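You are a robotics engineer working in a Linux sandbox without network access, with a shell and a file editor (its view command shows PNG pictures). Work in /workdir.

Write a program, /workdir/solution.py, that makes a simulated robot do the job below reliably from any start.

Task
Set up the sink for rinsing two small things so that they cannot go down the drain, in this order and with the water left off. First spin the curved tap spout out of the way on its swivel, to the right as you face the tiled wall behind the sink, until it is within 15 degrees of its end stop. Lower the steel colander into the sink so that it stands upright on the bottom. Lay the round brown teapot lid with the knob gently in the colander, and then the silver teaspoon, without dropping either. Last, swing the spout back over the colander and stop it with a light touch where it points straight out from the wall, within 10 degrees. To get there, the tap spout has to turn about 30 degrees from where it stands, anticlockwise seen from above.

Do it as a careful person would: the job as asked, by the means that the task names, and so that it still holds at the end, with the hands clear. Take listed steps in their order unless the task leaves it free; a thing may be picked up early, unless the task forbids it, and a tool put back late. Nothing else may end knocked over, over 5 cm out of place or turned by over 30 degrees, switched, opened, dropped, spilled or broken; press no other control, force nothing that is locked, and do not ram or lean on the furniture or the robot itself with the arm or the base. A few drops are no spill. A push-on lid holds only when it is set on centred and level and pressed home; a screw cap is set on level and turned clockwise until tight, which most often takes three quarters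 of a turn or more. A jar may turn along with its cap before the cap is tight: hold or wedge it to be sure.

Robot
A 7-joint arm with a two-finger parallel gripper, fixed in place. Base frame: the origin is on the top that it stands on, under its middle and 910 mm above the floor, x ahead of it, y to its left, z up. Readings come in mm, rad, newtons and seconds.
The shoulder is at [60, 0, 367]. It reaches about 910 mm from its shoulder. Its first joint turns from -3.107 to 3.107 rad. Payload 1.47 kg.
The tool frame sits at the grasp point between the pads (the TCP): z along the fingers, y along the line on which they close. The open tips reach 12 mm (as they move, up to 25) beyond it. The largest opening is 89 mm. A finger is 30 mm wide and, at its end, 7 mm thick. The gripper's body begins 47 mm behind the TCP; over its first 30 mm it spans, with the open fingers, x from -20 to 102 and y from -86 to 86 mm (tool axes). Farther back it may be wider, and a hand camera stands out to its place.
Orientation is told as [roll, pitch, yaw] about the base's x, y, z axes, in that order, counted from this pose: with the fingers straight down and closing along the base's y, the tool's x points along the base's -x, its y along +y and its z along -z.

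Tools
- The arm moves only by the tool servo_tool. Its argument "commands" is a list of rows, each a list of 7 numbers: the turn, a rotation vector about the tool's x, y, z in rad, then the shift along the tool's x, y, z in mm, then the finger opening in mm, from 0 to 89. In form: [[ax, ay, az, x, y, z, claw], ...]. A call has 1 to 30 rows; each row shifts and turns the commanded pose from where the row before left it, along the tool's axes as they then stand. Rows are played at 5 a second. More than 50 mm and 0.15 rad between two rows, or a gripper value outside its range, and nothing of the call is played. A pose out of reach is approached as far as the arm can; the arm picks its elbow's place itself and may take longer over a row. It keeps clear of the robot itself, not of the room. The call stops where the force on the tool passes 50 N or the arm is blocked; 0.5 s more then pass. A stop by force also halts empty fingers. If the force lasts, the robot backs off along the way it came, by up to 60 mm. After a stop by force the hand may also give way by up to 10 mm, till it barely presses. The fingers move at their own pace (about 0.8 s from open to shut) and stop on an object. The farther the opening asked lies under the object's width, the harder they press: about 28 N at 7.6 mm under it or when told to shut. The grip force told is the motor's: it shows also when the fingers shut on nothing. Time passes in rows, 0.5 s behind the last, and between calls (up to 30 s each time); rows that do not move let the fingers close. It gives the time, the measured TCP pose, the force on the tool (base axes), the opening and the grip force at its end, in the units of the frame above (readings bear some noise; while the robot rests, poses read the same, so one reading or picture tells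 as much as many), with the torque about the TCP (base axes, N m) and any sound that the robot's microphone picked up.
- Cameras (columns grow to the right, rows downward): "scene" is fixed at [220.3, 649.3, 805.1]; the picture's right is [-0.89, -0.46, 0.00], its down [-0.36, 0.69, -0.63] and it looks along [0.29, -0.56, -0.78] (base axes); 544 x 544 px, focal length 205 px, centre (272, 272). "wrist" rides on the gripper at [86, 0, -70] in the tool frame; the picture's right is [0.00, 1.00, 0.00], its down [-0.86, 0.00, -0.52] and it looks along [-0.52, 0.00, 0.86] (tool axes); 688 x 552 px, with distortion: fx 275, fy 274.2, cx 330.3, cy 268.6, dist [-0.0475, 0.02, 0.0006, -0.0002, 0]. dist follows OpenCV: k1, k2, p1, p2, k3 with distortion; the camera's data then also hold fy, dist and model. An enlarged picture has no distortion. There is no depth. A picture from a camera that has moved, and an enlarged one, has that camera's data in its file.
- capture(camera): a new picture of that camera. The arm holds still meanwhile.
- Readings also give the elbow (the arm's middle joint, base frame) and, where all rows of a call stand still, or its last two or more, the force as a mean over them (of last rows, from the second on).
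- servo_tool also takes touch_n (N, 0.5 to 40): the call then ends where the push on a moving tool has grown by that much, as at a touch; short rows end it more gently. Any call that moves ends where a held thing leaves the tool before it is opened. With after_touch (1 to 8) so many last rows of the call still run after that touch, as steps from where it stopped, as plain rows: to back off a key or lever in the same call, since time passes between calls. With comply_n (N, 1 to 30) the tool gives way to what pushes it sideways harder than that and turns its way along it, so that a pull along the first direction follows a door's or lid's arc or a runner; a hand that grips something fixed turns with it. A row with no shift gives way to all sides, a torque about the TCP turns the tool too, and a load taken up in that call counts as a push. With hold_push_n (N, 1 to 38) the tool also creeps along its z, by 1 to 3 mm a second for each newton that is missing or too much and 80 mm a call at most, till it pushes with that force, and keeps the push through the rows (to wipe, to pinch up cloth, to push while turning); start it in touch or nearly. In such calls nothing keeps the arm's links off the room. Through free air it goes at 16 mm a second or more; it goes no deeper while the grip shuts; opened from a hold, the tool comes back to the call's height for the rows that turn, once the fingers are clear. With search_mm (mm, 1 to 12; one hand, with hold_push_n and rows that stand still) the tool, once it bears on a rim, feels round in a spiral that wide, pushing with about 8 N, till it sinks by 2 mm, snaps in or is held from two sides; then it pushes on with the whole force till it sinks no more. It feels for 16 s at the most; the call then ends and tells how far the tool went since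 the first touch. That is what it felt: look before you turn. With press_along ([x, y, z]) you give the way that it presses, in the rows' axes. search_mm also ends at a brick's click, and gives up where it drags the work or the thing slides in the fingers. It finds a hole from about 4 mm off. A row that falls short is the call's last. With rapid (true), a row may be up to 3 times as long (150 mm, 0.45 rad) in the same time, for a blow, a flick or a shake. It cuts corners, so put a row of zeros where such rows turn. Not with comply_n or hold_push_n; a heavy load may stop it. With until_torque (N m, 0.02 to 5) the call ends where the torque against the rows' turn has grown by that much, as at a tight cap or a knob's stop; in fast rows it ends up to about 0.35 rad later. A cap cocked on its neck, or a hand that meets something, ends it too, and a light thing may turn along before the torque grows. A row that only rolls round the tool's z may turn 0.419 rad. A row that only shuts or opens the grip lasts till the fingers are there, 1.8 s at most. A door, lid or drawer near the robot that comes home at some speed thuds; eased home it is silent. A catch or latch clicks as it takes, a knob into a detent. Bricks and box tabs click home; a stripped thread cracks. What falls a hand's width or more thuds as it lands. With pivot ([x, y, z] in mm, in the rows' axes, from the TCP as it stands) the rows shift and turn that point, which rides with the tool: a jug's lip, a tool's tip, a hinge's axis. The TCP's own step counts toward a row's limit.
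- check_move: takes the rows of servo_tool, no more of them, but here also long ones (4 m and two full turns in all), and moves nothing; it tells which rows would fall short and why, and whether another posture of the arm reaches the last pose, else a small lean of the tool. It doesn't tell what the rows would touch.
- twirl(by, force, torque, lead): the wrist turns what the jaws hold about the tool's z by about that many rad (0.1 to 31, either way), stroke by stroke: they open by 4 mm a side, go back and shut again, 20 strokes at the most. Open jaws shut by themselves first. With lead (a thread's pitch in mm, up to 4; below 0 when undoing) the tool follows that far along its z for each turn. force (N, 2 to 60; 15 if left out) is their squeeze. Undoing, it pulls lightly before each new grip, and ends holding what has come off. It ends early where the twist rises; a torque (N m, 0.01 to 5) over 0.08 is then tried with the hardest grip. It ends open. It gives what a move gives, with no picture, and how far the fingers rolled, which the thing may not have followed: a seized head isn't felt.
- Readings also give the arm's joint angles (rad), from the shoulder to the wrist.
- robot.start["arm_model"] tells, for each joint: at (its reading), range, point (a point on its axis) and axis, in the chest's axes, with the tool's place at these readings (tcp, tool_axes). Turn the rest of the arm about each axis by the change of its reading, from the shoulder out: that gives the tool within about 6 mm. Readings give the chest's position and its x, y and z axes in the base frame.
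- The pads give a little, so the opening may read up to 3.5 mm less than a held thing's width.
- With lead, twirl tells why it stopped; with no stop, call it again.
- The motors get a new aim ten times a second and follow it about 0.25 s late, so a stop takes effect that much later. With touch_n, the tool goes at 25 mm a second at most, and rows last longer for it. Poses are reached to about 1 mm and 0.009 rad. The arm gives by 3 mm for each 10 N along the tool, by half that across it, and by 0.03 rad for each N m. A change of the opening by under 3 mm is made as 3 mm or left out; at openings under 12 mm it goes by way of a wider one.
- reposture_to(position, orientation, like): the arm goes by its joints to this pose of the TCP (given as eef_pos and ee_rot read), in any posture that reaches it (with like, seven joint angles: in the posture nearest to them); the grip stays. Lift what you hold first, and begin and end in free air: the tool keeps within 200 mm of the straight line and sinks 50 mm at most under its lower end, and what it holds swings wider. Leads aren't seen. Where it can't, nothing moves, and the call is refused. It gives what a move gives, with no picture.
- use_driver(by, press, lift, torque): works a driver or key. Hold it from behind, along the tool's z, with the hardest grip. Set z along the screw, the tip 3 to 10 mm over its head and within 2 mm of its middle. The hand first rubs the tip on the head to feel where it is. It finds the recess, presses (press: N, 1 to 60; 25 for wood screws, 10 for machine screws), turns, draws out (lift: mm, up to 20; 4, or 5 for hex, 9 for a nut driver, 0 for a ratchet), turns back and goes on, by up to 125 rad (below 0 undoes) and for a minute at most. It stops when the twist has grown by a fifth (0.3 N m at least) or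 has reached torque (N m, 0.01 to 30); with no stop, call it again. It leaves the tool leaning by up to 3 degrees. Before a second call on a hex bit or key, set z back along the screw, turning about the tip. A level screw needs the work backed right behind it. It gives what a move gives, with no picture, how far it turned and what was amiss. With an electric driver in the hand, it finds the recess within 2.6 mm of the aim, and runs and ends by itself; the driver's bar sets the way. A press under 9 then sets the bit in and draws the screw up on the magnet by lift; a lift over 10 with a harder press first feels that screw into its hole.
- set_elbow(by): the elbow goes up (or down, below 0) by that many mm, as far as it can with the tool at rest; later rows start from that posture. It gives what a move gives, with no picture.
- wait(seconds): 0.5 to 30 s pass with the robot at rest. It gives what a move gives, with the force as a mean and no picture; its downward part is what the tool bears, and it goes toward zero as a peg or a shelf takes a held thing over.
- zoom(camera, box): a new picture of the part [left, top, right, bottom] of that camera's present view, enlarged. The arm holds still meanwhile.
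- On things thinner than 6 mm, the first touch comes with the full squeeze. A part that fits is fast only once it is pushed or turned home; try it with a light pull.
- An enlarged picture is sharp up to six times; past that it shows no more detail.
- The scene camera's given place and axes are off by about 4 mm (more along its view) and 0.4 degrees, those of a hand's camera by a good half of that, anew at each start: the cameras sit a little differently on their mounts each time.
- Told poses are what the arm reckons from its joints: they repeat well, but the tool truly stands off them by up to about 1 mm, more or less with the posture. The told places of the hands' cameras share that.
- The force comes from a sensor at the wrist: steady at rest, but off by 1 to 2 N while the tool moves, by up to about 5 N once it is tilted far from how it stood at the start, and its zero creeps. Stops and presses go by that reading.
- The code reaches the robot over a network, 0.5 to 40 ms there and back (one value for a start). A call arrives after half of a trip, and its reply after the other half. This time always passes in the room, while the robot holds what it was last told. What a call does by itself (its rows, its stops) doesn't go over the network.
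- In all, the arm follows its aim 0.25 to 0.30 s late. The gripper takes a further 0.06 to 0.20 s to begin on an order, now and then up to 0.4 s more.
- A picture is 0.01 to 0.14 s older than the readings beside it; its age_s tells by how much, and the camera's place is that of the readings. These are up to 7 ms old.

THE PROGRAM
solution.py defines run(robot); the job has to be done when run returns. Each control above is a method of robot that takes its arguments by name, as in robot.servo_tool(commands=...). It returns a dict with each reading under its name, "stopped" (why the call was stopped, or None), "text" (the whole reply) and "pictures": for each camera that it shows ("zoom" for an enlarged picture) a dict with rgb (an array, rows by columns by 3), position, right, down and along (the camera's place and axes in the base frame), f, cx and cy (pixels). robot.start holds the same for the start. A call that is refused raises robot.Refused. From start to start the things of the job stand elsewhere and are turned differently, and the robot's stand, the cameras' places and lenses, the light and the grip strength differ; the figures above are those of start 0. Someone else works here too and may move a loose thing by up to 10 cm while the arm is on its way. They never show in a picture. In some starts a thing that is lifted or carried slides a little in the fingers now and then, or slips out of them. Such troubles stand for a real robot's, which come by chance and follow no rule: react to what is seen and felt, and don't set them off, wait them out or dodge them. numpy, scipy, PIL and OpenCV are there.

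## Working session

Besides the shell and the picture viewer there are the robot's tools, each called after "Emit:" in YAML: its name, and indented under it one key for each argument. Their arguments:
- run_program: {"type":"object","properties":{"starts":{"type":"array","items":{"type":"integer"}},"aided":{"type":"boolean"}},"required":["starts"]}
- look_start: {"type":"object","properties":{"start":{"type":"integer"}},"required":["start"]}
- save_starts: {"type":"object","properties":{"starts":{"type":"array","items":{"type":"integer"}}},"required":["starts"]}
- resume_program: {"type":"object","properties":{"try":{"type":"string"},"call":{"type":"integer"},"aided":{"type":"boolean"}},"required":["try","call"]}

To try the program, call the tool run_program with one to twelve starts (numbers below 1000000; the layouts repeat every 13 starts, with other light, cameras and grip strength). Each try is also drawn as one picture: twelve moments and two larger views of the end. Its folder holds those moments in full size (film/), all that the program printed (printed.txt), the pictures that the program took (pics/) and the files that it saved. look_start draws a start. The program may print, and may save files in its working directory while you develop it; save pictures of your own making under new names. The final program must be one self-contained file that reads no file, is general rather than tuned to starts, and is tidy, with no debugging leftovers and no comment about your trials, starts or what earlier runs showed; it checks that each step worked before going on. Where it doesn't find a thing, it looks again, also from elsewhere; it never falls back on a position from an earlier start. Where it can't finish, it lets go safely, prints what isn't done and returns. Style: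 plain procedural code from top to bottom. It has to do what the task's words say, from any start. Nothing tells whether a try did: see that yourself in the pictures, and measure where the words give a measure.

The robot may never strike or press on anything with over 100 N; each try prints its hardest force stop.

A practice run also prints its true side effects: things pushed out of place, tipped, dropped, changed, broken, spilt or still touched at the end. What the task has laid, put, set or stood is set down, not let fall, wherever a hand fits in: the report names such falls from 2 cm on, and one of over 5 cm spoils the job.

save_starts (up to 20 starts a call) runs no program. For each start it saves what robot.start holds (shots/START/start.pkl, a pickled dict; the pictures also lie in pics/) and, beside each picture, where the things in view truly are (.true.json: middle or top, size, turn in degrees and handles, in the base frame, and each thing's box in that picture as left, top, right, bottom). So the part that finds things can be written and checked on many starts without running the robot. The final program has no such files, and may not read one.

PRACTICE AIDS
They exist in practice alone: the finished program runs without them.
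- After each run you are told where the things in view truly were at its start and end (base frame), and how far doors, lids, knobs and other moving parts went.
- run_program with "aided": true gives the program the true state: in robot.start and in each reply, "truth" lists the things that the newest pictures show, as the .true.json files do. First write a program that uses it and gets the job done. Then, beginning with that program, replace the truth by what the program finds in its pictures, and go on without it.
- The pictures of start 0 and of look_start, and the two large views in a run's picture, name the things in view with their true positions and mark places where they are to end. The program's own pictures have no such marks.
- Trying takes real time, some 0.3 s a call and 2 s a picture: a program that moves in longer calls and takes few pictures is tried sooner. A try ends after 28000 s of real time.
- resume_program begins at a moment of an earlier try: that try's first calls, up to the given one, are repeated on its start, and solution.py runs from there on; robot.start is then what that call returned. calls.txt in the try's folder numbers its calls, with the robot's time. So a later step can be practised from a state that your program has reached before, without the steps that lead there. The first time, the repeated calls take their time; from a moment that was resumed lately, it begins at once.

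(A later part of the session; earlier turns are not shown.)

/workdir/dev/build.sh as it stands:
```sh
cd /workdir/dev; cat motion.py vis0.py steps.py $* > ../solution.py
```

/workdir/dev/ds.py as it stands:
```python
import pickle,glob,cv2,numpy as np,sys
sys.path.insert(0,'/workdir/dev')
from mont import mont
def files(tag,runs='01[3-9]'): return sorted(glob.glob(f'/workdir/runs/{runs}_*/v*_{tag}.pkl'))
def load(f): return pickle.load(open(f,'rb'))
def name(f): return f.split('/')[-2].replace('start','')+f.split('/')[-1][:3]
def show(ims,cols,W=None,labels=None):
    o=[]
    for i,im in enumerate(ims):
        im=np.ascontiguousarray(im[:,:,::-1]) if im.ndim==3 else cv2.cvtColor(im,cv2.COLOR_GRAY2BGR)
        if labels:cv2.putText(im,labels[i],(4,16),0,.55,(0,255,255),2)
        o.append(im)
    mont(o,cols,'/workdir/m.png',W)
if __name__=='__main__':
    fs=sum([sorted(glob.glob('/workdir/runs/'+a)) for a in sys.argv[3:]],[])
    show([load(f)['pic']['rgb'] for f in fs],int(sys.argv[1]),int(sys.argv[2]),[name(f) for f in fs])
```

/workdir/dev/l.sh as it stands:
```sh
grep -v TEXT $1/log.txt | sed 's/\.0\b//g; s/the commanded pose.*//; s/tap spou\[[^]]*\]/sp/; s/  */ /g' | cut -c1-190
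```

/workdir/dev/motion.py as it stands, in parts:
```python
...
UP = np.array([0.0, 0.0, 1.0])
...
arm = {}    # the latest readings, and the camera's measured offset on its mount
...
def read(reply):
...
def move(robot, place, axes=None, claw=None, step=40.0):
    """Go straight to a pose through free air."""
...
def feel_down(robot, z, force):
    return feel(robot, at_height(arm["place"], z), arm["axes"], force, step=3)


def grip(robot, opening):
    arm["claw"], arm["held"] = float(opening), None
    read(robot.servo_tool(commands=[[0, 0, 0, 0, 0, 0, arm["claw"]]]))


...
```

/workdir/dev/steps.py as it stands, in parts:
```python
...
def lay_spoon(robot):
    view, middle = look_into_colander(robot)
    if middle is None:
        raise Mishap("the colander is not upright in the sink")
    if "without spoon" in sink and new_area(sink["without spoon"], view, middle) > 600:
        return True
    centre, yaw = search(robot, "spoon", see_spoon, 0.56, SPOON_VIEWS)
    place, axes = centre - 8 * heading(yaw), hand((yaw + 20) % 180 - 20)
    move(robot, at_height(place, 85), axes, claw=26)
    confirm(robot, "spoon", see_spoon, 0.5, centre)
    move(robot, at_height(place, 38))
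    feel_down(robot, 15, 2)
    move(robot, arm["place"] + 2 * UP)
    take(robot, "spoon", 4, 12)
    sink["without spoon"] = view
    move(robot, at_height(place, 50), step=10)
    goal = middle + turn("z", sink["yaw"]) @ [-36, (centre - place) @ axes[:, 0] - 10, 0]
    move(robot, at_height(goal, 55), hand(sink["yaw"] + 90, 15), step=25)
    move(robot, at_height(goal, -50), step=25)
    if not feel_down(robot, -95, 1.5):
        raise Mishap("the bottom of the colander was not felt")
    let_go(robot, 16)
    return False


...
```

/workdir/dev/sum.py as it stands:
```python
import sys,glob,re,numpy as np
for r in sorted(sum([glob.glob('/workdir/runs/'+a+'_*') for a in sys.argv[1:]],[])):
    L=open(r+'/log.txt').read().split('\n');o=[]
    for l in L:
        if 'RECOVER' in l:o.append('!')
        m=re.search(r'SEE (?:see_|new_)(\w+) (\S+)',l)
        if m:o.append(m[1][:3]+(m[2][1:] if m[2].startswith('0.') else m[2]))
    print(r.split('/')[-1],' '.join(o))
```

Emit:
run_program:
  starts: [139,137,138,152,153,154,155,156]
  aided: true

```text
start 139: the program ran to its end; ended at 160 s after 109 calls; force stops 0; side effects: none; picture: runs/017_start139/film.png
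truly, at the start (base frame, mm): tap spout middle [464.0, -558.0, 161.0], turned to 25.0 degrees (shut 8.0, open 60.0); colander middle [20.0, -360.0, 63.0], turned -180.0 degrees; sink top [473.0, -405.0, -138.0], turned -180.0 degrees; teapot lid middle [243.0, -452.0, 20.0], turned -173.0 degrees; teaspoon middle [385.0, -209.0, 7.0], turned 9.0 degrees
truly, at the end (base frame, mm): tap spout middle [480.0, -554.0, 161.0], turned to 2.7 degrees (shut 8.0, open 60.0); colander middle [468.0, -407.0, -75.0], turned 179.0 degrees; sink top [473.0, -405.0, -138.0], turned -180.0 degrees; teapot lid middle [489.0, -407.0, -95.0], turned -105.0 degrees; teaspoon middle [436.0, -423.0, -93.0], turned 89.0 degrees; spray cap middle [331.0, -594.0, 100.0], turned 180.0 degrees; small pump spray middle [331.0, -594.0, 52.0], turned 180.0 degrees; cold tap handle middle [424.0, -597.0, 56.0], turned to -0.0 degrees (shut 0.0, open 75.0); red moose mug middle [313.0, -591.0, 35.0], turned -180.0 degrees; soap dispenser middle [192.0, -588.0, 62.0], turned -180.0 degrees; hot tap handle middle [540.0, -596.0, 56.0], turned to 0.0 degrees (shut 0.0, open 75.0); dish soap middle [95.0, -575.0, 113.0], turned -172.0 degrees; cutlery cup middle [705.0, -515.0, 89.0], turned -180.0 degrees
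truly, parts that move: tap spout turns from 8 (shut) to 60 (open) degrees: 25 at the start, 0.2 to 58.3 on the way, 2.7 at the end; cold tap handle turns from 0 (shut) to 75 (open) degrees: -0 at the start, -0 to -0 on the way, -0 at the end; hot tap handle turns from 0 (shut) to 75 (open) degrees: 0 at the start, 0 to 0 on the way, 0 at the end; soap pump slides from 0 (shut) to 14 (open) mm: -0 at the start, -0 to -0 on the way, -0 at the end; kettle lid turns from 0 (shut) to 82 (open) degrees: -0 at the start, -0 to -0 on the way, -0 at the end; top drawer slides from 0 (shut) to 595 (open) mm: 0 at the start, 0 to 0 on the way, 0 at the end; kettle switch turns from 0 (shut) to 14 (open) degrees: 0 at the start, 0 to 0 on the way, 0 at the end
All done.

start 137: the program ran to its end; ended at 150 s after 104 calls; force stops 0; side effects: none; picture: runs/017_start137/film.png
truly, at the start (base frame, mm): tap spout middle [464.0, -558.0, 161.0], turned to 25.0 degrees (shut 8.0, open 60.0); colander middle [20.0, -360.0, 63.0], turned -180.0 degrees; sink top [473.0, -405.0, -138.0], turned -180.0 degrees; teapot lid middle [225.0, -430.0, 20.0], turned -180.0 degrees; teaspoon middle [229.0, -232.0, 7.0], turned 83.0 degrees; right food cupboard door middle [626.0, -337.0, 759.0], turned to 0.0 degrees (shut 0.0, open 108.0)
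truly, at the end (base frame, mm): tap spout middle [482.0, -554.0, 161.0], turned to 0.5 degrees (shut 8.0, open 60.0); colander middle [471.0, -404.0, -75.0], turned 178.0 degrees; sink top [473.0, -405.0, -138.0], turned -180.0 degrees; teapot lid middle [491.0, -405.0, -96.0], turned -109.0 degrees; teaspoon middle [442.0, -420.0, -93.0], turned 92.0 degrees; spray cap middle [331.0, -594.0, 100.0], turned 180.0 degrees; small pump spray middle [331.0, -594.0, 52.0], turned 180.0 degrees; cold tap handle middle [424.0, -597.0, 56.0], turned to -0.0 degrees (shut 0.0, open 75.0); red moose mug middle [313.0, -591.0, 35.0], turned -180.0 degrees; soap dispenser middle [192.0, -588.0, 62.0], turned -180.0 degrees; hot tap handle middle [540.0, -596.0, 56.0], turned to 0.0 degrees (shut 0.0, open 75.0); dish soap middle [95.0, -575.0, 113.0], turned -172.0 degrees; cutlery cup middle [705.0, -515.0, 89.0], turned -180.0 degrees
truly, parts that move: tap spout turns from 8 (shut) to 60 (open) degrees: 25 at the start, -2 to 56.6 on the way, 0.5 at the end; right food cupboard door turns from 0 (shut) to 108 (open) degrees: 0 at the start, 0 to 0 on the way, 0 at the end; cold tap handle turns from 0 (shut) to 75 (open) degrees: -0 at the start, -0 to -0 on the way, -0 at the end; hot tap handle turns from 0 (shut) to 75 (open) degrees: 0 at the start, 0 to 0 on the way, 0 at the end; top drawer slides from 0 (shut) to 595 (open) mm: 0 at the start, 0 to 0 on the way, 0 at the end; soap pump slides from 0 (shut) to 14 (open) mm: -0 at the start, -0 to -0 on the way, -0 at the end; kettle switch turns from 0 (shut) to 14 (open) degrees: 0 at the start, 0 to 0 on the way, 0 at the end
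All done.

start 138: the program ran to its end; ended at 151 s after 107 calls; force stops 0; side effects: none; picture: runs/017_start138/film.png
truly, at the start (base frame, mm): tap spout middle [464.0, -558.0, 161.0], turned to 25.0 degrees (shut 8.0, open 60.0); colander middle [20.0, -360.0, 63.0], turned -180.0 degrees; sink top [473.0, -405.0, -138.0], turned -180.0 degrees; teapot lid middle [225.0, -430.0, 20.0], turned -180.0 degrees; teaspoon middle [238.0, -251.0, 7.0], turned -60.0 degrees
truly, at the end (base frame, mm): tap spout middle [482.0, -554.0, 161.0], turned to 0.4 degrees (shut 8.0, open 60.0); colander middle [466.0, -405.0, -75.0], turned 177.0 degrees; sink top [473.0, -405.0, -138.0], turned -180.0 degrees; teapot lid middle [486.0, -406.0, -96.0], turned -111.0 degrees; teaspoon middle [436.0, -421.0, -93.0], turned -89.0 degrees; spray cap middle [331.0, -594.0, 100.0], turned 180.0 degrees; small pump spray middle [331.0, -594.0, 52.0], turned 180.0 degrees; cold tap handle middle [424.0, -597.0, 56.0], turned to -0.0 degrees (shut 0.0, open 75.0); red moose mug middle [313.0, -591.0, 35.0], turned -180.0 degrees; soap dispenser middle [192.0, -588.0, 62.0], turned -180.0 degrees; hot tap handle middle [540.0, -596.0, 56.0], turned to 0.0 degrees (shut 0.0, open 75.0); dish soap middle [95.0, -575.0, 113.0], turned -172.0 degrees; cutlery cup middle [705.0, -515.0, 89.0], turned -180.0 degrees
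truly, parts that move: tap spout turns from 8 (shut) to 60 (open) degrees: 25 at the start, -1.8 to 57.4 on the way, 0.4 at the end; cold tap handle turns from 0 (shut) to 75 (open) degrees: -0 at the start, -0 to -0 on the way, -0 at the end; hot tap handle turns from 0 (shut) to 75 (open) degrees: 0 at the start, 0 to 0 on the way, 0 at the end; soap pump slides from 0 (shut) to 14 (open) mm: -0 at the start, -0 to -0 on the way, -0 at the end; top drawer slides from 0 (shut) to 595 (open) mm: 0 at the start, 0 to 0 on the way, 0 at the end; kettle switch turns from 0 (shut) to 14 (open) degrees: 0 at the start, 0 to 0 on the way, 0 at the end
All done.

start 152: the program ran to its end; ended at 156 s after 108 calls; force stops 0; side effects: none; picture: runs/017_start152/film.png
truly, at the start (base frame, mm): tap spout middle [464.0, -558.0, 161.0], turned to 25.0 degrees (shut 8.0, open 60.0); colander middle [20.0, -360.0, 63.0], turned -180.0 degrees; sink top [473.0, -405.0, -138.0], turned -180.0 degrees; teapot lid middle [243.0, -452.0, 20.0], turned -173.0 degrees; teaspoon middle [385.0, -209.0, 7.0], turned 9.0 degrees; soap pump middle [192.0, -571.0, 146.0], slid to -0.0 (shut 0.0, open 14.0); spray cap middle [331.0, -594.0, 100.0], turned 180.0 degrees; left crockery cupboard door middle [184.0, -337.0, 759.0], turned to 0.0 degrees (shut 0.0, open 108.0); dish soap middle [95.0, -575.0, 113.0], turned -172.0 degrees; soap dispenser middle [192.0, -588.0, 62.0], turned -180.0 degrees; small pump spray middle [331.0, -594.0, 52.0], turned 180.0 degrees; dish brush middle [-10.0, -185.0, 20.0], turned -174.0 degrees
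truly, at the end (base frame, mm): tap spout middle [481.0, -554.0, 161.0], turned to 1.5 degrees (shut 8.0, open 60.0); colander middle [467.0, -407.0, -75.0], turned 179.0 degrees; sink top [473.0, -405.0, -138.0], turned -180.0 degrees; teapot lid middle [487.0, -407.0, -95.0], turned -104.0 degrees; teaspoon middle [434.0, -424.0, -92.0], turned 90.0 degrees; spray cap middle [331.0, -594.0, 100.0], turned 180.0 degrees; small pump spray middle [331.0, -594.0, 52.0], turned 180.0 degrees; cold tap handle middle [424.0, -597.0, 56.0], turned to -0.0 degrees (shut 0.0, open 75.0); red moose mug middle [313.0, -591.0, 35.0], turned -180.0 degrees; soap dispenser middle [192.0, -588.0, 62.0], turned -180.0 degrees; hot tap handle middle [540.0, -596.0, 56.0], turned to 0.0 degrees (shut 0.0, open 75.0); dish soap middle [95.0, -575.0, 113.0], turned -172.0 degrees; cutlery cup middle [705.0, -515.0, 89.0], turned -180.0 degrees
truly, parts that move: tap spout turns from 8 (shut) to 60 (open) degrees: 25 at the start, -0.8 to 57.9 on the way, 1.5 at the end; soap pump slides from 0 (shut) to 14 (open) mm: -0 at the start, -0 to -0 on the way, -0 at the end; left crockery cupboard door turns from 0 (shut) to 108 (open) degrees: 0 at the start, 0 to 0 on the way, 0 at the end; cold tap handle turns from 0 (shut) to 75 (open) degrees: -0 at the start, -0 to -0 on the way, -0 at the end; hot tap handle turns from 0 (shut) to 75 (open) degrees: 0 at the start, 0 to 0 on the way, 0 at the end; top drawer slides from 0 (shut) to 595 (open) mm: 0 at the start, 0 to 0 on the way, 0 at the end; kettle switch turns from 0 (shut) to 14 (open) degrees: 0 at the start, 0 to 0 on the way, 0 at the end
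All done.

start 153: the program ran to its end; ended at 168 s after 110 calls; force stops 0; side effects: none; picture: runs/017_start153/film.png
truly, at the start (base frame, mm): tap spout middle [464.0, -558.0, 161.0], turned to 25.0 degrees (shut 8.0, open 60.0); colander middle [20.0, -360.0, 63.0], turned -180.0 degrees; sink top [473.0, -405.0, -138.0], turned -180.0 degrees; teapot lid middle [238.0, -443.0, 20.0], turned -106.0 degrees; teaspoon middle [319.0, -184.0, 7.0], turned 0.0 degrees
truly, at the end (base frame, mm): tap spout middle [482.0, -554.0, 161.0], turned to 0.1 degrees (shut 8.0, open 60.0); colander middle [469.0, -404.0, -75.0], turned 179.0 degrees; sink top [473.0, -405.0, -138.0], turned -180.0 degrees; teapot lid middle [489.0, -405.0, -95.0], turned -37.0 degrees; teaspoon middle [436.0, -422.0, -93.0], turned 90.0 degrees; spray cap middle [331.0, -594.0, 100.0], turned 180.0 degrees; small pump spray middle [331.0, -594.0, 52.0], turned 180.0 degrees; cold tap handle middle [424.0, -597.0, 56.0], turned to -0.0 degrees (shut 0.0, open 75.0); red moose mug middle [313.0, -591.0, 35.0], turned -180.0 degrees; soap dispenser middle [192.0, -588.0, 62.0], turned -180.0 degrees; hot tap handle middle [540.0, -596.0, 56.0], turned to 0.0 degrees (shut 0.0, open 75.0); dish soap middle [95.0, -575.0, 113.0], turned -172.0 degrees; cutlery cup middle [705.0, -515.0, 89.0], turned -180.0 degrees
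truly, parts that move: tap spout turns from 8 (shut) to 60 (open) degrees: 25 at the start, -2.3 to 57.1 on the way, 0.1 at the end; cold tap handle turns from 0 (shut) to 75 (open) degrees: -0 at the start, -0 to -0 on the way, -0 at the end; hot tap handle turns from 0 (shut) to 75 (open) degrees: 0 at the start, 0 to 0 on the way, 0 at the end; kettle lid turns from 0 (shut) to 82 (open) degrees: -0 at the start, -0 to -0 on the way, -0 at the end; top drawer slides from 0 (shut) to 595 (open) mm: 0 at the start, 0 to 0 on the way, 0 at the end; soap pump slides from 0 (shut) to 14 (open) mm: -0 at the start, -0 to -0 on the way, -0 at the end; kettle switch turns from 0 (shut) to 14 (open) degrees: 0 at the start, 0 to 0 on the way, 0 at the end
All done.

start 154: the program ran to its end; ended at 150 s after 106 calls; force stops 0; side effects: none; picture: runs/017_start154/film.png
truly, at the start (base frame, mm): tap spout middle [464.0, -558.0, 161.0], turned to 25.0 degrees (shut 8.0, open 60.0); colander middle [20.0, -360.0, 63.0], turned 180.0 degrees; sink top [473.0, -405.0, -138.0], turned 180.0 degrees; teapot lid middle [241.0, -480.0, 20.0], turned 101.0 degrees; teaspoon middle [230.0, -244.0, 7.0], turned -80.0 degrees; left crockery cupboard door middle [184.0, -337.0, 759.0], turned to 0.0 degrees (shut 0.0, open 108.0)
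truly, at the end (base frame, mm): tap spout middle [481.0, -554.0, 161.0], turned to 0.5 degrees (shut 8.0, open 60.0); colander middle [471.0, -406.0, -75.0], turned 179.0 degrees; sink top [473.0, -405.0, -138.0], turned 180.0 degrees; teapot lid middle [489.0, -406.0, -96.0], turned 170.0 degrees; teaspoon middle [445.0, -419.0, -96.0], turned -92.0 degrees; spray cap middle [331.0, -594.0, 100.0], turned 180.0 degrees; small pump spray middle [331.0, -594.0, 52.0], turned 180.0 degrees; cold tap handle middle [423.0, -597.0, 56.0], turned to -0.0 degrees (shut 0.0, open 75.0); red moose mug middle [313.0, -591.0, 35.0], turned 180.0 degrees; soap dispenser middle [192.0, -588.0, 62.0], turned 180.0 degrees; hot tap handle middle [540.0, -596.0, 56.0], turned to 0.0 degrees (shut 0.0, open 75.0); dish soap middle [95.0, -575.0, 113.0], turned -172.0 degrees; cutlery cup middle [705.0, -515.0, 89.0], turned 180.0 degrees
truly, parts that move: tap spout turns from 8 (shut) to 60 (open) degrees: 25 at the start, -3.1 to 56.3 on the way, 0.5 at the end; left crockery cupboard door turns from 0 (shut) to 108 (open) degrees: 0 at the start, 0 to 0 on the way, 0 at the end; cold tap handle turns from 0 (shut) to 75 (open) degrees: -0 at the start, -0 to -0 on the way, -0 at the end; hot tap handle turns from 0 (shut) to 75 (open) degrees: 0 at the start, 0 to 0 on the way, 0 at the end; top drawer slides from 0 (shut) to 595 (open) mm: 0 at the start, 0 to 0 on the way, 0 at the end; soap pump slides from 0 (shut) to 14 (open) mm: -0 at the start, -0 to -0 on the way, -0 at the end; kettle switch turns from 0 (shut) to 14 (open) degrees: 0 at the start, 0 to 0 on the way, 0 at the end
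All done.

start 155: the program ran to its end; ended at 154 s after 108 calls; force stops 0; side effects: none; picture: runs/017_start155/film.png
truly, at the start (base frame, mm): tap spout middle [464.0, -558.0, 161.0], turned to 25.0 degrees (shut 8.0, open 60.0); colander middle [20.0, -360.0, 63.0], turned -180.0 degrees; sink top [473.0, -405.0, -138.0], turned -180.0 degrees; teapot lid middle [242.0, -471.0, 20.0], turned -167.0 degrees; teaspoon middle [238.0, -252.0, 7.0], turned 117.0 degrees
truly, at the end (base frame, mm): tap spout middle [482.0, -554.0, 161.0], turned to 0.4 degrees (shut 8.0, open 60.0); colander middle [470.0, -405.0, -75.0], turned 180.0 degrees; sink top [473.0, -405.0, -138.0], turned -180.0 degrees; teapot lid middle [488.0, -404.0, -96.0], turned -97.0 degrees; teaspoon middle [437.0, -419.0, -92.0], turned 89.0 degrees; spray cap middle [331.0, -594.0, 100.0], turned 180.0 degrees; small pump spray middle [331.0, -594.0, 52.0], turned 180.0 degrees; cold tap handle middle [424.0, -597.0, 56.0], turned to -0.0 degrees (shut 0.0, open 75.0); red moose mug middle [313.0, -591.0, 35.0], turned -180.0 degrees; soap dispenser middle [192.0, -588.0, 62.0], turned -180.0 degrees; hot tap handle middle [540.0, -596.0, 56.0], turned to 0.0 degrees (shut 0.0, open 75.0); dish soap middle [95.0, -575.0, 113.0], turned -172.0 degrees; cutlery cup middle [705.0, -515.0, 89.0], turned -180.0 degrees
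truly, parts that move: tap spout turns from 8 (shut) to 60 (open) degrees: 25 at the start, -1.7 to 56.6 on the way, 0.4 at the end; cold tap handle turns from 0 (shut) to 75 (open) degrees: -0 at the start, -0 to -0 on the way, -0 at the end; hot tap handle turns from 0 (shut) to 75 (open) degrees: 0 at the start, 0 to 0 on the way, 0 at the end; top drawer slides from 0 (shut) to 595 (open) mm: 0 at the start, 0 to 0 on the way, 0 at the end; soap pump slides from 0 (shut) to 14 (open) mm: -0 at the start, -0 to -0 on the way, -0 at the end; kettle switch turns from 0 (shut) to 14 (open) degrees: 0 at the start, 0 to 0 on the way, 0 at the end
All done.

start 156: the program ran to its end; ended at 158 s after 110 calls; force stops 0; side effects: none; picture: runs/017_start156/film.png
truly, at the start (base frame, mm): tap spout middle [464.0, -558.0, 161.0], turned to 25.0 degrees (shut 8.0, open 60.0); colander middle [20.0, -360.0, 63.0], turned -180.0 degrees; sink top [473.0, -405.0, -138.0], turned -180.0 degrees; teapot lid middle [225.0, -430.0, 20.0], turned -180.0 degrees; teaspoon middle [223.0, -259.0, 7.0], turned -99.0 degrees
truly, at the end (base frame, mm): tap spout middle [482.0, -554.0, 161.0], turned to 0.1 degrees (shut 8.0, open 60.0); colander middle [468.0, -404.0, -75.0], turned 178.0 degrees; sink top [473.0, -405.0, -138.0], turned -180.0 degrees; teapot lid middle [489.0, -405.0, -96.0], turned -111.0 degrees; teaspoon middle [447.0, -418.0, -98.0], turned -85.0 degrees; spray cap middle [331.0, -594.0, 100.0], turned 180.0 degrees; small pump spray middle [331.0, -594.0, 52.0], turned 180.0 degrees; cold tap handle middle [424.0, -597.0, 56.0], turned to -0.0 degrees (shut 0.0, open 75.0); red moose mug middle [313.0, -591.0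, 35.0], turned -180.0 degrees; soap dispenser middle [192.0, -588.0, 62.0], turned -180.0 degrees; hot tap handle middle [540.0, -596.0, 56.0], turned to 0.0 degrees (shut 0.0, open 75.0); dish soap middle [95.0, -575.0, 113.0], turned -172.0 degrees; cutlery cup middle [705.0, -515.0, 89.0], turned -180.0 degrees
truly, parts that move: tap spout turns from 8 (shut) to 60 (open) degrees: 25 at the start, -3.6 to 55.8 on the way, 0.1 at the end; cold tap handle turns from 0 (shut) to 75 (open) degrees: -0 at the start, -0 to -0 on the way, -0 at the end; hot tap handle turns from 0 (shut) to 75 (open) degrees: 0 at the start, 0 to 0 on the way, 0 at the end; soap pump slides from 0 (shut) to 14 (open) mm: -0 at the start, -0 to -0 on the way, -0 at the end; kettle lid turns from 0 (shut) to 82 (open) degrees: -0 at the start, -0 to -0 on the way, -0 at the end; top drawer slides from 0 (shut) to 595 (open) mm: 0 at the start, 0 to 0 on the way, 0 at the end; kettle switch turns from 0 (shut) to 14 (open) degrees: 0 at the start, 0 to 0 on the way, 0 at the end
All done.
```

```bash
cd /workdir; python3 dev/sum.py 017; cat > dev/st.sh <<'E'
for d in $*; do echo ${d#runs/} $(sh dev/l.sh $d | grep STOP | sed 's/ servo.* t [0-9.]* \[[^,]*,[^,]*, */:/; s/\] el.*F \[[^,]*,[^,]*, /F/; s/\] .*//' | tr '\n' ' '); done
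E
sh dev/st.sh runs/017*
```

```text
017_start137 sin.88 sin.93 spo.66 spo.75 col.27 col.87 col.6 col.89 col.89 lid.23 lid.96 lid.97 col.92 lid.96 col.92 spo.85 spo.83 col.92 are2580 spo.72 spo.65
017_start138 sin.92 sin.95 spo.59 spo.69 col.26 col.78 col.68 col.9 col.91 lid.23 lid.96 lid.96 col.94 lid.95 col.93 spo.85 spo.87 col.94 are3826 spo.69 spo.59
017_start139 sin.92 sin.95 spo.53 spo.76 col.25 col.87 col.69 col.85 col.86 lid.25 lid.91 lid.94 col.91 lid.95 col.91 spo.74 spo.79 col.9 are6052 spo.76 spo.6
017_start152 sin.93 sin.96 spo.58 spo.74 col.24 col.85 col.68 col.88 col.89 lid.24 lid.92 lid.94 col.93 lid.95 col.93 spo.65 spo.87 spo.8 col.91 are5524 spo.69 spo.63
017_start153 sin.88 sin.94 spo.56 spo.61 col.25 col.86 col.58 col.88 col.87 lid.27 lid.88 lid.93 col.93 lid.96 col.92 spo.75 spo.72 col.91 are5515 spo.62 spo.67
017_start154 sin.92 sin.95 spo.66 spo.72 col.26 col.85 col.67 col.86 col.87 lid.27 lid.85 lid.93 col.91 lid.95 col.92 spo.88 spo.91 col.93 are2761 spo.72 spo.62
017_start155 sin.94 sin.95 spo.63 spo.72 col.25 col.88 col.69 col.89 col.89 lid.2 lid.89 lid.94 col.94 lid.95 col.93 spo.85 spo.86 col.94 are3121 spo.72 spo.66
017_start156 sin.91 sin.95 spo.53 spo.68 col.25 col.78 col.65 col.9 col.88 lid.23 lid.96 lid.96 col.94 lid.96 col.94 spo.88 spo.87 col.94 are2425 spo.69 spo.59
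017_start137 38:-20F-2.4 39:-20.5F-3.3 61:-64.8F-0.2 62:-65F-0.3 78:25.3F1.3 79:25.3F0.8 86:-70.7F0.5 87:-70.8F0.7
017_start138 41:-22.8F-2.9 42:-22.8F-1.8 64:-67.5F0.3 65:-67.4F0.5 80:25.2F0.7 81:25.2F0.4 88:-71.1F0.2 89:-73.6F0.2 90:-73.9F0.4
017_start139 41:-21.9F-1.5 42:-22.3F-1.9 64:-63.8F-0.3 65:-63.9F-0.6 82:28.8F1.4 83:28.8F0.8 91:-63F0.4 92:-65.1F0.5 93:-64.8F0.6
017_start152 39:-21.3F-2 40:-21.9F-1.2 62:-64.4F-0.4 63:-64.4F0.2 81:29.1F0.7 82:29.2F0.5 90:-63.7F-0.2 91:-65.5F-0.1
017_start153 43:-21.1F-2.4 44:-21.9F-3.2 66:-61.1F-0.8 67:-61.2F-1 84:25.2F0.7 85:25.2F0.9 93:-71.4F0.4 94:-71.5F0.5
017_start154 38:-20.4F-3.2 39:-20F-2.7 61:-61.5F-0.4 62:-61.8F-0.3 78:25.2F0.8 79:25.2F0.4 87:-70.8F-0.3 88:-72.7F0.9 89:-72.8F0.5
017_start155 41:-20.9F-1.9 42:-21.2F-1.6 64:-61.2F-0.3 65:-61.1F0.7 81:25.1F0.9 82:25.1F0.4 89:-68.6F0.3 90:-71.3F0.7 91:-71.4F0.4
017_start156 41:-20.9F-3.2 42:-21.1F-1.8 64:-65.4F0.2 65:-65.2F0.3 83:25.2F1.3 84:25.2F0.4 91:-70.2F0.1 92:-72.7F0.6 93:-72.9F0.5
```

View /workdir/runs/017_start139/film.png

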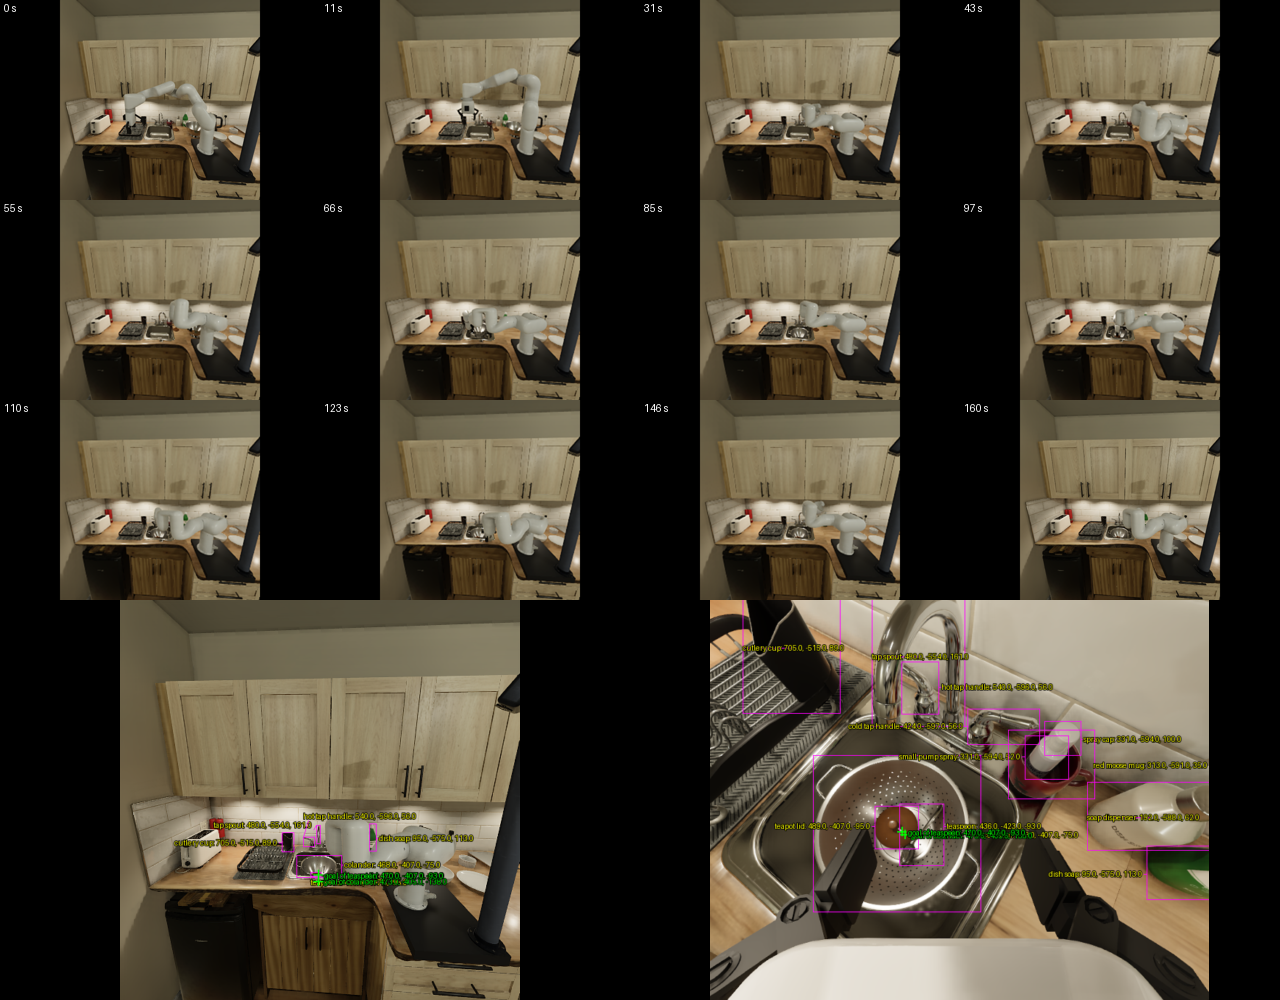

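```bash
cd /workdir/dev; cat > sub.py <<'E'
def sub(fn,a,b):
    fn='/workdir/dev/'+fn;s=open(fn).read();assert s.count(a)==1,(fn,a,s.count(a));open(fn,'w').write(s.replace(a,b))
E
python3 - <<'E'
from sub import sub
sub('steps.py','''    feel_down(robot, 15, 2)
    move(robot, arm["place"] + 2 * UP)
''','''    for opening in (24, 14):    # a high touch is a finger on the sink's edge; a narrow grip fits in beside it
        grip(robot, opening)
        feel_down(robot, 15, 2)
        move(robot, arm["place"] + 2 * UP)
        if arm["place"][2] < 29:
            break
''')
sub('steps.py','axes, claw=26)','axes, claw=24)')
E
cat > t34.py <<'E'
from ds import *
import os
for run in sorted(glob.glob('/workdir/runs/01[3-9]_*')):
    last={};out=[]
    for f in sorted(glob.glob(run+'/v*.pkl')):
        d=load(f)
        for k in('colander','teapot lid','teaspoon'):
            o=d['truth'].get(k)
            if not o:continue
            c=np.array(o['centre'])
            if k in last and 8<np.linalg.norm((c-last[k])[:2])<110 and abs(c[2]-last[k][2])<3 and c[2]>0:out.append(f"{f.split('/')[-1][:-4]} {k} {last[k][:2]}->{c[:2]} {o['yaw']}")
            last[k]=c
    if out:print(run.split('/')[-1],out)
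E
python3 t34.py; cd ..; sh dev/build.sh hook.py
```

```text
014_start106 ['v11_colhover colander [  20. -360.]->[ -25. -322.] -180.0']
014_start109 ['v27_spoonhover teaspoon [ 245. -289.]->[ 231. -303.] -72.0', 'v28_spoonhover teaspoon [ 231. -303.]->[ 200. -334.] -73.0']
```

Emit:
run_program:
  starts: [106,109,152,11]
  aided: true

```text
start 106: the program ran to its end; ended at 167 s after 111 calls; force stops 0; side effects: none; picture: runs/018_start106/film.png
truly, at the start (base frame, mm): tap spout middle [464.0, -558.0, 161.0], turned to 25.0 degrees (shut 8.0, open 60.0); colander middle [20.0, -360.0, 63.0], turned 180.0 degrees; sink top [473.0, -405.0, -138.0], turned 180.0 degrees; teapot lid middle [231.0, -455.0, 20.0], turned -1.0 degrees; teaspoon middle [220.0, -230.0, 7.0], turned -90.0 degrees
truly, at the end (base frame, mm): tap spout middle [480.0, -554.0, 161.0], turned to 3.0 degrees (shut 8.0, open 60.0); colander middle [470.0, -404.0, -75.0], turned 178.0 degrees; sink top [473.0, -405.0, -138.0], turned 180.0 degrees; teapot lid middle [490.0, -405.0, -96.0], turned 69.0 degrees; teaspoon middle [448.0, -418.0, -97.0], turned -87.0 degrees; cold tap handle middle [423.0, -597.0, 56.0], turned to -0.0 degrees (shut 0.0, open 75.0); spray cap middle [331.0, -594.0, 100.0], turned 180.0 degrees; hot tap handle middle [540.0, -596.0, 56.0], turned to 0.0 degrees (shut 0.0, open 75.0); small pump spray middle [331.0, -594.0, 52.0], turned 180.0 degrees; cutlery cup middle [705.0, -515.0, 89.0], turned 180.0 degrees; red moose mug middle [313.0, -591.0, 35.0], turned 180.0 degrees; soap dispenser middle [192.0, -588.0, 62.0], turned 180.0 degrees; dish rack middle [802.0, -383.0, 49.0], turned 180.0 degrees; ribbed drying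 mat middle [809.0, -408.0, 3.0], turned -178.0 degrees; dish soap middle [95.0, -575.0, 113.0], turned -172.0 degrees
truly, parts that move: tap spout turns from 8 (shut) to 60 (open) degrees: 25 at the start, 0.2 to 57.5 on the way, 3 at the end; cold tap handle turns from 0 (shut) to 75 (open) degrees: -0 at the start, -0 to -0 on the way, -0 at the end; hot tap handle turns from 0 (shut) to 75 (open) degrees: 0 at the start, 0 to 0 on the way, 0 at the end; kettle lid turns from 0 (shut) to 82 (open) degrees: -0 at the start, -0 to -0 on the way, -0 at the end; top drawer slides from 0 (shut) to 595 (open) mm: 0 at the start, 0 to 0 on the way, 0 at the end; soap pump slides from 0 (shut) to 14 (open) mm: -0 at the start, -0 to -0 on the way, -0 at the end; kettle switch turns from 0 (shut) to 14 (open) degrees: 0 at the start, 0 to 0 on the way, 0 at the end
All done.

start 109: the program ran to its end; ended at 164 s after 120 calls; force stops 0; side effects: none; picture: runs/018_start109/film.png
truly, at the start (base frame, mm): tap spout middle [464.0, -558.0, 161.0], turned to 25.0 degrees (shut 8.0, open 60.0); colander middle [20.0, -360.0, 63.0], turned 180.0 degrees; sink top [473.0, -405.0, -138.0], turned 180.0 degrees; teapot lid middle [225.0, -430.0, 20.0], turned 180.0 degrees; teaspoon middle [245.0, -289.0, 7.0], turned -70.0 degrees
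truly, at the end (base frame, mm): tap spout middle [481.0, -554.0, 161.0], turned to 0.5 degrees (shut 8.0, open 60.0); colander middle [469.0, -404.0, -75.0], turned 178.0 degrees; sink top [473.0, -405.0, -138.0], turned 180.0 degrees; teapot lid middle [489.0, -405.0, -96.0], turned -110.0 degrees; teaspoon middle [446.0, -417.0, -96.0], turned -90.0 degrees; spray cap middle [331.0, -594.0, 100.0], turned 180.0 degrees; small pump spray middle [331.0, -594.0, 52.0], turned 180.0 degrees; cold tap handle middle [423.0, -597.0, 56.0], turned to -0.0 degrees (shut 0.0, open 75.0); red moose mug middle [313.0, -591.0, 35.0], turned 180.0 degrees; soap dispenser middle [192.0, -588.0, 62.0], turned 180.0 degrees; hot tap handle middle [540.0, -596.0, 56.0], turned to 0.0 degrees (shut 0.0, open 75.0); dish soap middle [95.0, -575.0, 113.0], turned -172.0 degrees; cutlery cup middle [705.0, -515.0, 89.0], turned 180.0 degrees
truly, parts that move: tap spout turns from 8 (shut) to 60 (open) degrees: 25 at the start, -1.7 to 56.8 on the way, 0.5 at the end; cold tap handle turns from 0 (shut) to 75 (open) degrees: -0 at the start, -0 to -0 on the way, -0 at the end; hot tap handle turns from 0 (shut) to 75 (open) degrees: 0 at the start, 0 to 0 on the way, 0 at the end; soap pump slides from 0 (shut) to 14 (open) mm: -0 at the start, -0 to -0 on the way, -0 at the end; kettle lid turns from 0 (shut) to 82 (open) degrees: -0 at the start, -0 to -0 on the way, -0 at the end; top drawer slides from 0 (shut) to 595 (open) mm: 0 at the start, 0 to 0 on the way, 0 at the end; kettle switch turns from 0 (shut) to 14 (open) degrees: 0 at the start, 0 to 0 on the way, 0 at the end
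Trying again, as the spoon is no longer where it was seen.
All done.

start 152: the program ran to its end; ended at 163 s after 114 calls; force stops 0; side effects: none; picture: runs/018_start152/film.png
truly, at the start (base frame, mm): tap spout middle [464.0, -558.0, 161.0], turned to 25.0 degrees (shut 8.0, open 60.0); colander middle [20.0, -360.0, 63.0], turned -180.0 degrees; sink top [473.0, -405.0, -138.0], turned -180.0 degrees; teapot lid middle [243.0, -452.0, 20.0], turned -173.0 degrees; teaspoon middle [385.0, -209.0, 7.0], turned 9.0 degrees; soap pump middle [192.0, -571.0, 146.0], slid to -0.0 (shut 0.0, open 14.0); spray cap middle [331.0, -594.0, 100.0], turned 180.0 degrees; left crockery cupboard door middle [184.0, -337.0, 759.0], turned to 0.0 degrees (shut 0.0, open 108.0); dish soap middle [95.0, -575.0, 113.0], turned -172.0 degrees; soap dispenser middle [192.0, -588.0, 62.0], turned -180.0 degrees; small pump spray middle [331.0, -594.0, 52.0], turned 180.0 degrees; dish brush middle [-10.0, -185.0, 20.0], turned -174.0 degrees
truly, at the end (base frame, mm): tap spout middle [481.0, -554.0, 161.0], turned to 1.5 degrees (shut 8.0, open 60.0); colander middle [469.0, -406.0, -75.0], turned 179.0 degrees; sink top [473.0, -405.0, -138.0], turned -180.0 degrees; teapot lid middle [489.0, -408.0, -96.0], turned -104.0 degrees; teaspoon middle [441.0, -422.0, -93.0], turned 94.0 degrees; spray cap middle [331.0, -594.0, 100.0], turned 180.0 degrees; small pump spray middle [331.0, -594.0, 52.0], turned 180.0 degrees; cold tap handle middle [424.0, -597.0, 56.0], turned to -0.0 degrees (shut 0.0, open 75.0); red moose mug middle [313.0, -591.0, 35.0], turned -180.0 degrees; soap dispenser middle [192.0, -588.0, 62.0], turned -180.0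 degrees; hot tap handle middle [540.0, -596.0, 56.0], turned to 0.0 degrees (shut 0.0, open 75.0); dish soap middle [95.0, -575.0, 113.0], turned -172.0 degrees; cutlery cup middle [705.0, -515.0, 89.0], turned -180.0 degrees
truly, parts that move: tap spout turns from 8 (shut) to 60 (open) degrees: 25 at the start, -0.3 to 58.4 on the way, 1.5 at the end; soap pump slides from 0 (shut) to 14 (open) mm: -0 at the start, -0 to -0 on the way, -0 at the end; left crockery cupboard door turns from 0 (shut) to 108 (open) degrees: 0 at the start, 0 to 0 on the way, 0 at the end; cold tap handle turns from 0 (shut) to 75 (open) degrees: -0 at the start, -0 to -0 on the way, -0 at the end; hot tap handle turns from 0 (shut) to 75 (open) degrees: 0 at the start, 0 to 0 on the way, 0 at the end; top drawer slides from 0 (shut) to 595 (open) mm: 0 at the start, 0 to 0 on the way, 0 at the end; kettle switch turns from 0 (shut) to 14 (open) degrees: 0 at the start, 0 to 0 on the way, 0 at the end
All done.

start 11: the program ran to its end; ended at 170 s after 122 calls; force stops 0; side effects: none; picture: runs/018_start11/film.png
truly, at the start (base frame, mm): tap spout middle [464.0, -558.0, 161.0], turned to 25.0 degrees (shut 8.0, open 60.0); colander middle [20.0, -360.0, 63.0], turned -180.0 degrees; sink top [473.0, -405.0, -138.0], turned -180.0 degrees; teapot lid middle [241.0, -480.0, 20.0], turned 101.0 degrees; teaspoon middle [230.0, -244.0, 7.0], turned -80.0 degrees
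truly, at the end (base frame, mm): tap spout middle [482.0, -554.0, 161.0], turned to 0.2 degrees (shut 8.0, open 60.0); colander middle [471.0, -407.0, -75.0], turned 179.0 degrees; sink top [473.0, -405.0, -138.0], turned -180.0 degrees; teapot lid middle [491.0, -408.0, -96.0], turned 169.0 degrees; teaspoon middle [447.0, -419.0, -96.0], turned -94.0 degrees; spray cap middle [331.0, -594.0, 100.0], turned 180.0 degrees; small pump spray middle [331.0, -594.0, 52.0], turned 180.0 degrees; cold tap handle middle [424.0, -597.0, 56.0], turned to -0.0 degrees (shut 0.0, open 75.0); red moose mug middle [313.0, -591.0, 35.0], turned -180.0 degrees; soap dispenser middle [192.0, -588.0, 62.0], turned -180.0 degrees; hot tap handle middle [540.0, -596.0, 56.0], turned to 0.0 degrees (shut 0.0, open 75.0); dish soap middle [95.0, -575.0, 113.0], turned -172.0 degrees; cutlery cup middle [705.0, -515.0, 89.0], turned -180.0 degrees
truly, parts that move: tap spout turns from 8 (shut) to 60 (open) degrees: 25 at the start, -1.9 to 56.8 on the way, 0.2 at the end; cold tap handle turns from 0 (shut) to 75 (open) degrees: -0 at the start, -0 to -0 on the way, -0 at the end; hot tap handle turns from 0 (shut) to 75 (open) degrees: 0 at the start, 0 to 0 on the way, 0 at the end; soap pump slides from 0 (shut) to 14 (open) mm: -0 at the start, -0 to -0 on the way, -0 at the end; kettle lid turns from 0 (shut) to 82 (open) degrees: -0 at the start, -0 to -0 on the way, -0 at the end; top drawer slides from 0 (shut) to 595 (open) mm: 0 at the start, 0 to 0 on the way, 0 at the end; kettle switch turns from 0 (shut) to 14 (open) degrees: 0 at the start, 0 to 0 on the way, 0 at the end
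Trying again, as the lid is no longer where it was seen.
All done.
```

```bash
cd /workdir; python3 dev/sum.py 018; sh dev/st.sh runs/018*; python3 dev/t34.py; sh dev/l.sh runs/018_start106 | awk '/colander-colander/{n++} n==1' | cut -c1-150; sh dev/l.sh runs/018_start106 | tail -12 | cut -c1-150|sed 's/ander.*//'
```

```text
018_start106 sin.88 sin.94 spo.54 spo.75 col.27 col.88 col.65 col.88 col.89 lid.22 lid.94 lid.94 col.91 lid.92 col.92 spo.85 spo.87 col.92 are2289 spo.72 spo.51 spo.52
018_start109 sin.92 sin.93 spo.66 spo.76 col.26 col.86 col.59 col.88 col.88 lid.25 lid.97 lid.97 col.94 lid.95 col.94 spo.86 spo.55 ! col.93 spo.78 spo.87 col.93 are2496 spo.74 spo.66
018_start11 sin.91 sin.96 spo.61 spo.72 col.25 col.84 col.66 col.89 col.89 lid.19 lid.84 lid.98 ! col.89 lid.19 lid.95 lid.96 col.93 lid.95 col.93 spo.83 spo.88 col.92 are2665 spo.71 spo.65
018_start152 sin.93 sin.96 spo.6 spo.74 col.25 col.86 col.67 col.88 col.89 lid.2 lid.92 lid.95 col.93 lid.96 col.92 spo.66 spo.88 spo.79 col.92 are3069 spo.69 spo.65
018_start106 40:-21.9F-1.9 41:-22F-1.2 63:-64.5F-0.1 64:-65F-0.1 81:24.9F0.7 82:24.9F0.6 89:-71.8F0.5 90:-75F0.9 91:-75F1.3
018_start109 39:-20.2F-3.1 40:-20.3F-2.2 62:-61.5F-0.6 63:-61.6F-0.4 94:25.3F0.7 95:25.3F0.4 102:-73.4F-0.3 103:-75F0
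018_start11 40:-21.3F-2.5 41:-21.6F-2.8 77:-66.4F-0.7 78:-66.5F-0.4 95:25.2F0.3 96:25.2F0.6 103:-68.4F0.1 104:-71.6F0.2 105:-71.8F0.3
018_start152 40:-21.8F-2.1 41:-22.2F-2.4 63:-65.4F-0.7 64:-65.5F1 83:28.9F0.5 84:28.9F0.2 87:25.4F0.9 88:25.4F0.9 96:-67.7F0 97:-67.8F-0.1
014_start106 ['v11_colhover colander [  20. -360.]->[ -25. -322.] -180.0']
014_start109 ['v27_spoonhover teaspoon [ 245. -289.]->[ 231. -303.] -72.0', 'v28_spoonhover teaspoon [ 231. -303.]->[ 200. -334.] -73.0']
018_start109 ['v17_spoon-confirm teaspoon [ 245. -289.]->[ 235. -370.] -75.0']
018_start11 ['v12_lid-confirm teapot lid [ 241. -480.]->[ 204. -431.] 99.0']
21 SNAP 5 colander-colander spout 56.6/ ander[20, -360, 63] 180/0 t lid[231, -455, 20] -1/0 spoon[220, -230, 7] -90/0
 SEE see_colander 0.27 [448.1, -362, -138] -53
22 servo 8 t 43 [192.3, -315.6, 193.7] el 408 q [2.7 1.2 0.9 0.6] F [-2, 0.3, 1.2] w 88.8 
23 servo 2 t 44.8 [124.4, -309.7, 213.2] el 400 q [2.8 1.2 1. 0.6] F [-1.8, 0.9, 1] w 88.8 
24 SNAP 6 colander-search spout 56.6/ ander[20, -360, 63] 180/0 t lid[231, -455, 20] -1/0 spoon[220, -230, 7] -90/0
 SEE see_colander 0.88 [20.4, -358.8, 0] -1
25 servo 8 t 47.6 [119.2, -282.9, 191.3] el 477 q [ 3. 1.2 0.8 -0.4] F [-1.2, 0.6, 0.8] w 39.6 
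26 set_e 0 t 48.6 [119.2, -282.9, 191.2] el 443 q [ 2.9 1.2 0.9 -0.5] F [-1.5, 0.7, 0.8] w 39.6 
27 servo 5 t 50.2 [116.5, -266.2, 179.1] el 487 q [ 2.9 1.1 0.9 -1.1] F [-1, 0.3, 0.5] w 39.6 
28 set_e 0 t 51.2 [116.3, -266.1, 178.8] el 435 q [ 2.9 1.2 1.1 -1.1] F [-0.9, 0.5, 0.5] w 39.6 
29 SNAP 7 colander-confirm spout 56.6/ ander[20, -360, 63] 180/0 t lid[231, -455, 20] -1/0 spoon[220, -230, 7] -90/0
 SEE see_colander 0.65 [22.2, -358.7, 0] -1
30 servo 9 t 55 [100, -282, 116.2] el 438 q [ 2.9 1.6 0.9 -1.3] F [-1.1, 0.5, 0.6] w 39.6 
31 servo 1 t 57 [99.4, -281.2, 116.5] el 440 q [ 2.9 1.6 0.9 -1.3] F [-0.5, 0.6, 0.4] w 8 
 NOTE mean force: [-0.57, 0.05, 0.52]
32 servo 3 t 58.2 [99.6, -281.5, 137.6] el 445 q [ 2.9 1.5 1. -1.3] F [-1.3, 0.4, -3.1] T [0.22, -0.45, 0.04] w 8 
33 set_e 0 t 59.1 [100.8, -281.5, 138.3] el 425 q [ 2.9 1.5 1. -1.3] F [-1, 0.4, -3] T [0.23, -0.44, 0.05] w 8 
34 servo 2 t 60.1 [109, -282.4, 172.8] el 426 q [ 2.9 1.3 1.1 -1.2] F [-1, 0.6, -3.1] T [0.19, -0.45, 0.05] w 8 
35 servo 8 t 62.3 [305.3, -285.5, 172.4] el 412 q [ 2.5 1.2 1.2 -0.7] F [-1.1, 0.4, -3.1] T [0.23, -0.46, 0.06] w 8 
36 servo 6 t 64.1 [452.2, -287.8, 172.4] el 408 q [ 2. 1.1 1.4 -0.4] F [-1.3, 0.3, -3] T [0.24, -0.49, 0.06] w 8 
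37 servo 5 t 65.7 [549.8, -327.2, 172.3] el 403 q [ 1.5 1.1 1.4 -0.3] F [-1.1, 0.4, -3] T [0.22, -0.46, 0.06] w 8 
38 servo 8 t 67.9 [551.3, -326.8, 59.4] el 353 q [ 1.5 1.2 1.3 -0.2] F [-1.1, 0.5, -2.9] T [0.22, -0.46, 0.07] w 8 
39 servo 3 t 69.1 [550.7, -326.8, 14.1] el 332 q [ 1.4 1.3 1.2 -0.2] F [-1.1, 0.5, -2.9] T [0.21, -0.45, 0.06] w 8 
40 servo 19 t 72.6 [550.5, -326, -21.9] el 318 q [ 1.4 1.3 1.2 -0.2] F [-1.3, 0, -1.9] T [0.16, -0.37, 0.09] w 8 STOP stopped in row 15: the force on 
41 servo 7 t 73.7 [550.8, -325.8, -22] el 318 q [ 1.4 1.3 1.2 -0.2] F [-0.9, -0.1, -1.2] T [0.18, -0.34, 0.09] w 8 STOP stopped in row 3: the force on
42 servo 1 t 75 [547, -329.5, -20.4] el 319 q [ 1.4 1.3 1.2 -0.2] F [-1, 0.6, 0.8] w 19.6 
43 SNAP 8 colander-go spout 56.6/ ander[468, -404, -75] 178/1 t lid[231, -455, 20] -1/0 spoon[220, -230, 7] -90/0
44 servo 1 t 75.8 [547, -329.4, -20.5] el 319 q [ 1.4 1.3 1.2 -0.2] F [-1.1, 0.5, 0.7] w 19.6 
 NOTE mean force: [-1.03, 0.59, 0.65]
45 servo 4 t 77.2 [561, -315.5, 35.4] el 346 q [ 1.4 1.2 1.3 -0.2] F [-1.3, 0.6, 0.6] w 19.6 
46 servo 2 t 78.4 [561.7, -315.1, 101] el 376 q [ 1.5 1.1 1.3 -0.2] F [-1, 0.4, 0.5] w 19.6 
47 servo 7 t 81.2 [471.2, -348.6, 108.6] el 365 q [2.1 1.5 1. 0.2] F [-1.1, 0.8, 0.9] w 88.8 
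102 servo 9 t 153.4 [394.1, -534, 178.6] el 391 q [ 2.1 2.4 1.2 -1.5] F [-0.8, 0.3, 1] w 36 
103 servo 10 t 158.3 [488.8, -493.4, 179.6] el 386 q [ 1.9 1.7 0.4 -0.1] F [-3.2, 1.8, 0.9] w 36.4 
104 servo 4 t 160.5 [472.9, -492.4, 178.7] el 397 q [ 1.9 1.9 0.4 -0.5] F [-0.5, 1.7, 1.8] w 36.4 
105 servo 1 t 161.3 [478.1, -493.1, 179.1] el 396 q [ 1.9 1.8 0.4 -0.4] F [-2, 0.9, 1.6] w 36 
106 servo 4 t 162.7 [466.6, -439.9, 223.6] el 434 q [ 2.1 1.7 0.4 -0.3] F [-2.2, 0.9, 1.7] w 36 
107 servo 3 t 164.4 [364.9, -407.9, 178.8] el 411 q [ 2.5 2.5 0.9 -1.3] F [-1.4, 0.5, 1.2] w 88.8 
108 SNAP 21 back-search spout 3/ 
 SEE see_spout 0.51 [477.3, -594.4, 0] 1
109 servo 4 t 166.1 [458.7, -370.2, 189.9] el 467 q [ 2.2 1.4 0.3 -0. ] F [-1.8, 0.9, 1.6] w 88.8 
110 set_e 0 t 167.1 [458.2, -370.6, 189.9] el 427 q [ 2.2 1.6 0.4 -0. ] F [-1.9, 0.9, 1.4] w 88.8 
111 SNAP 22 back-search spout 3/ 
 SEE see_spout 0.52 [477.3, -594.4, 0] 1
```

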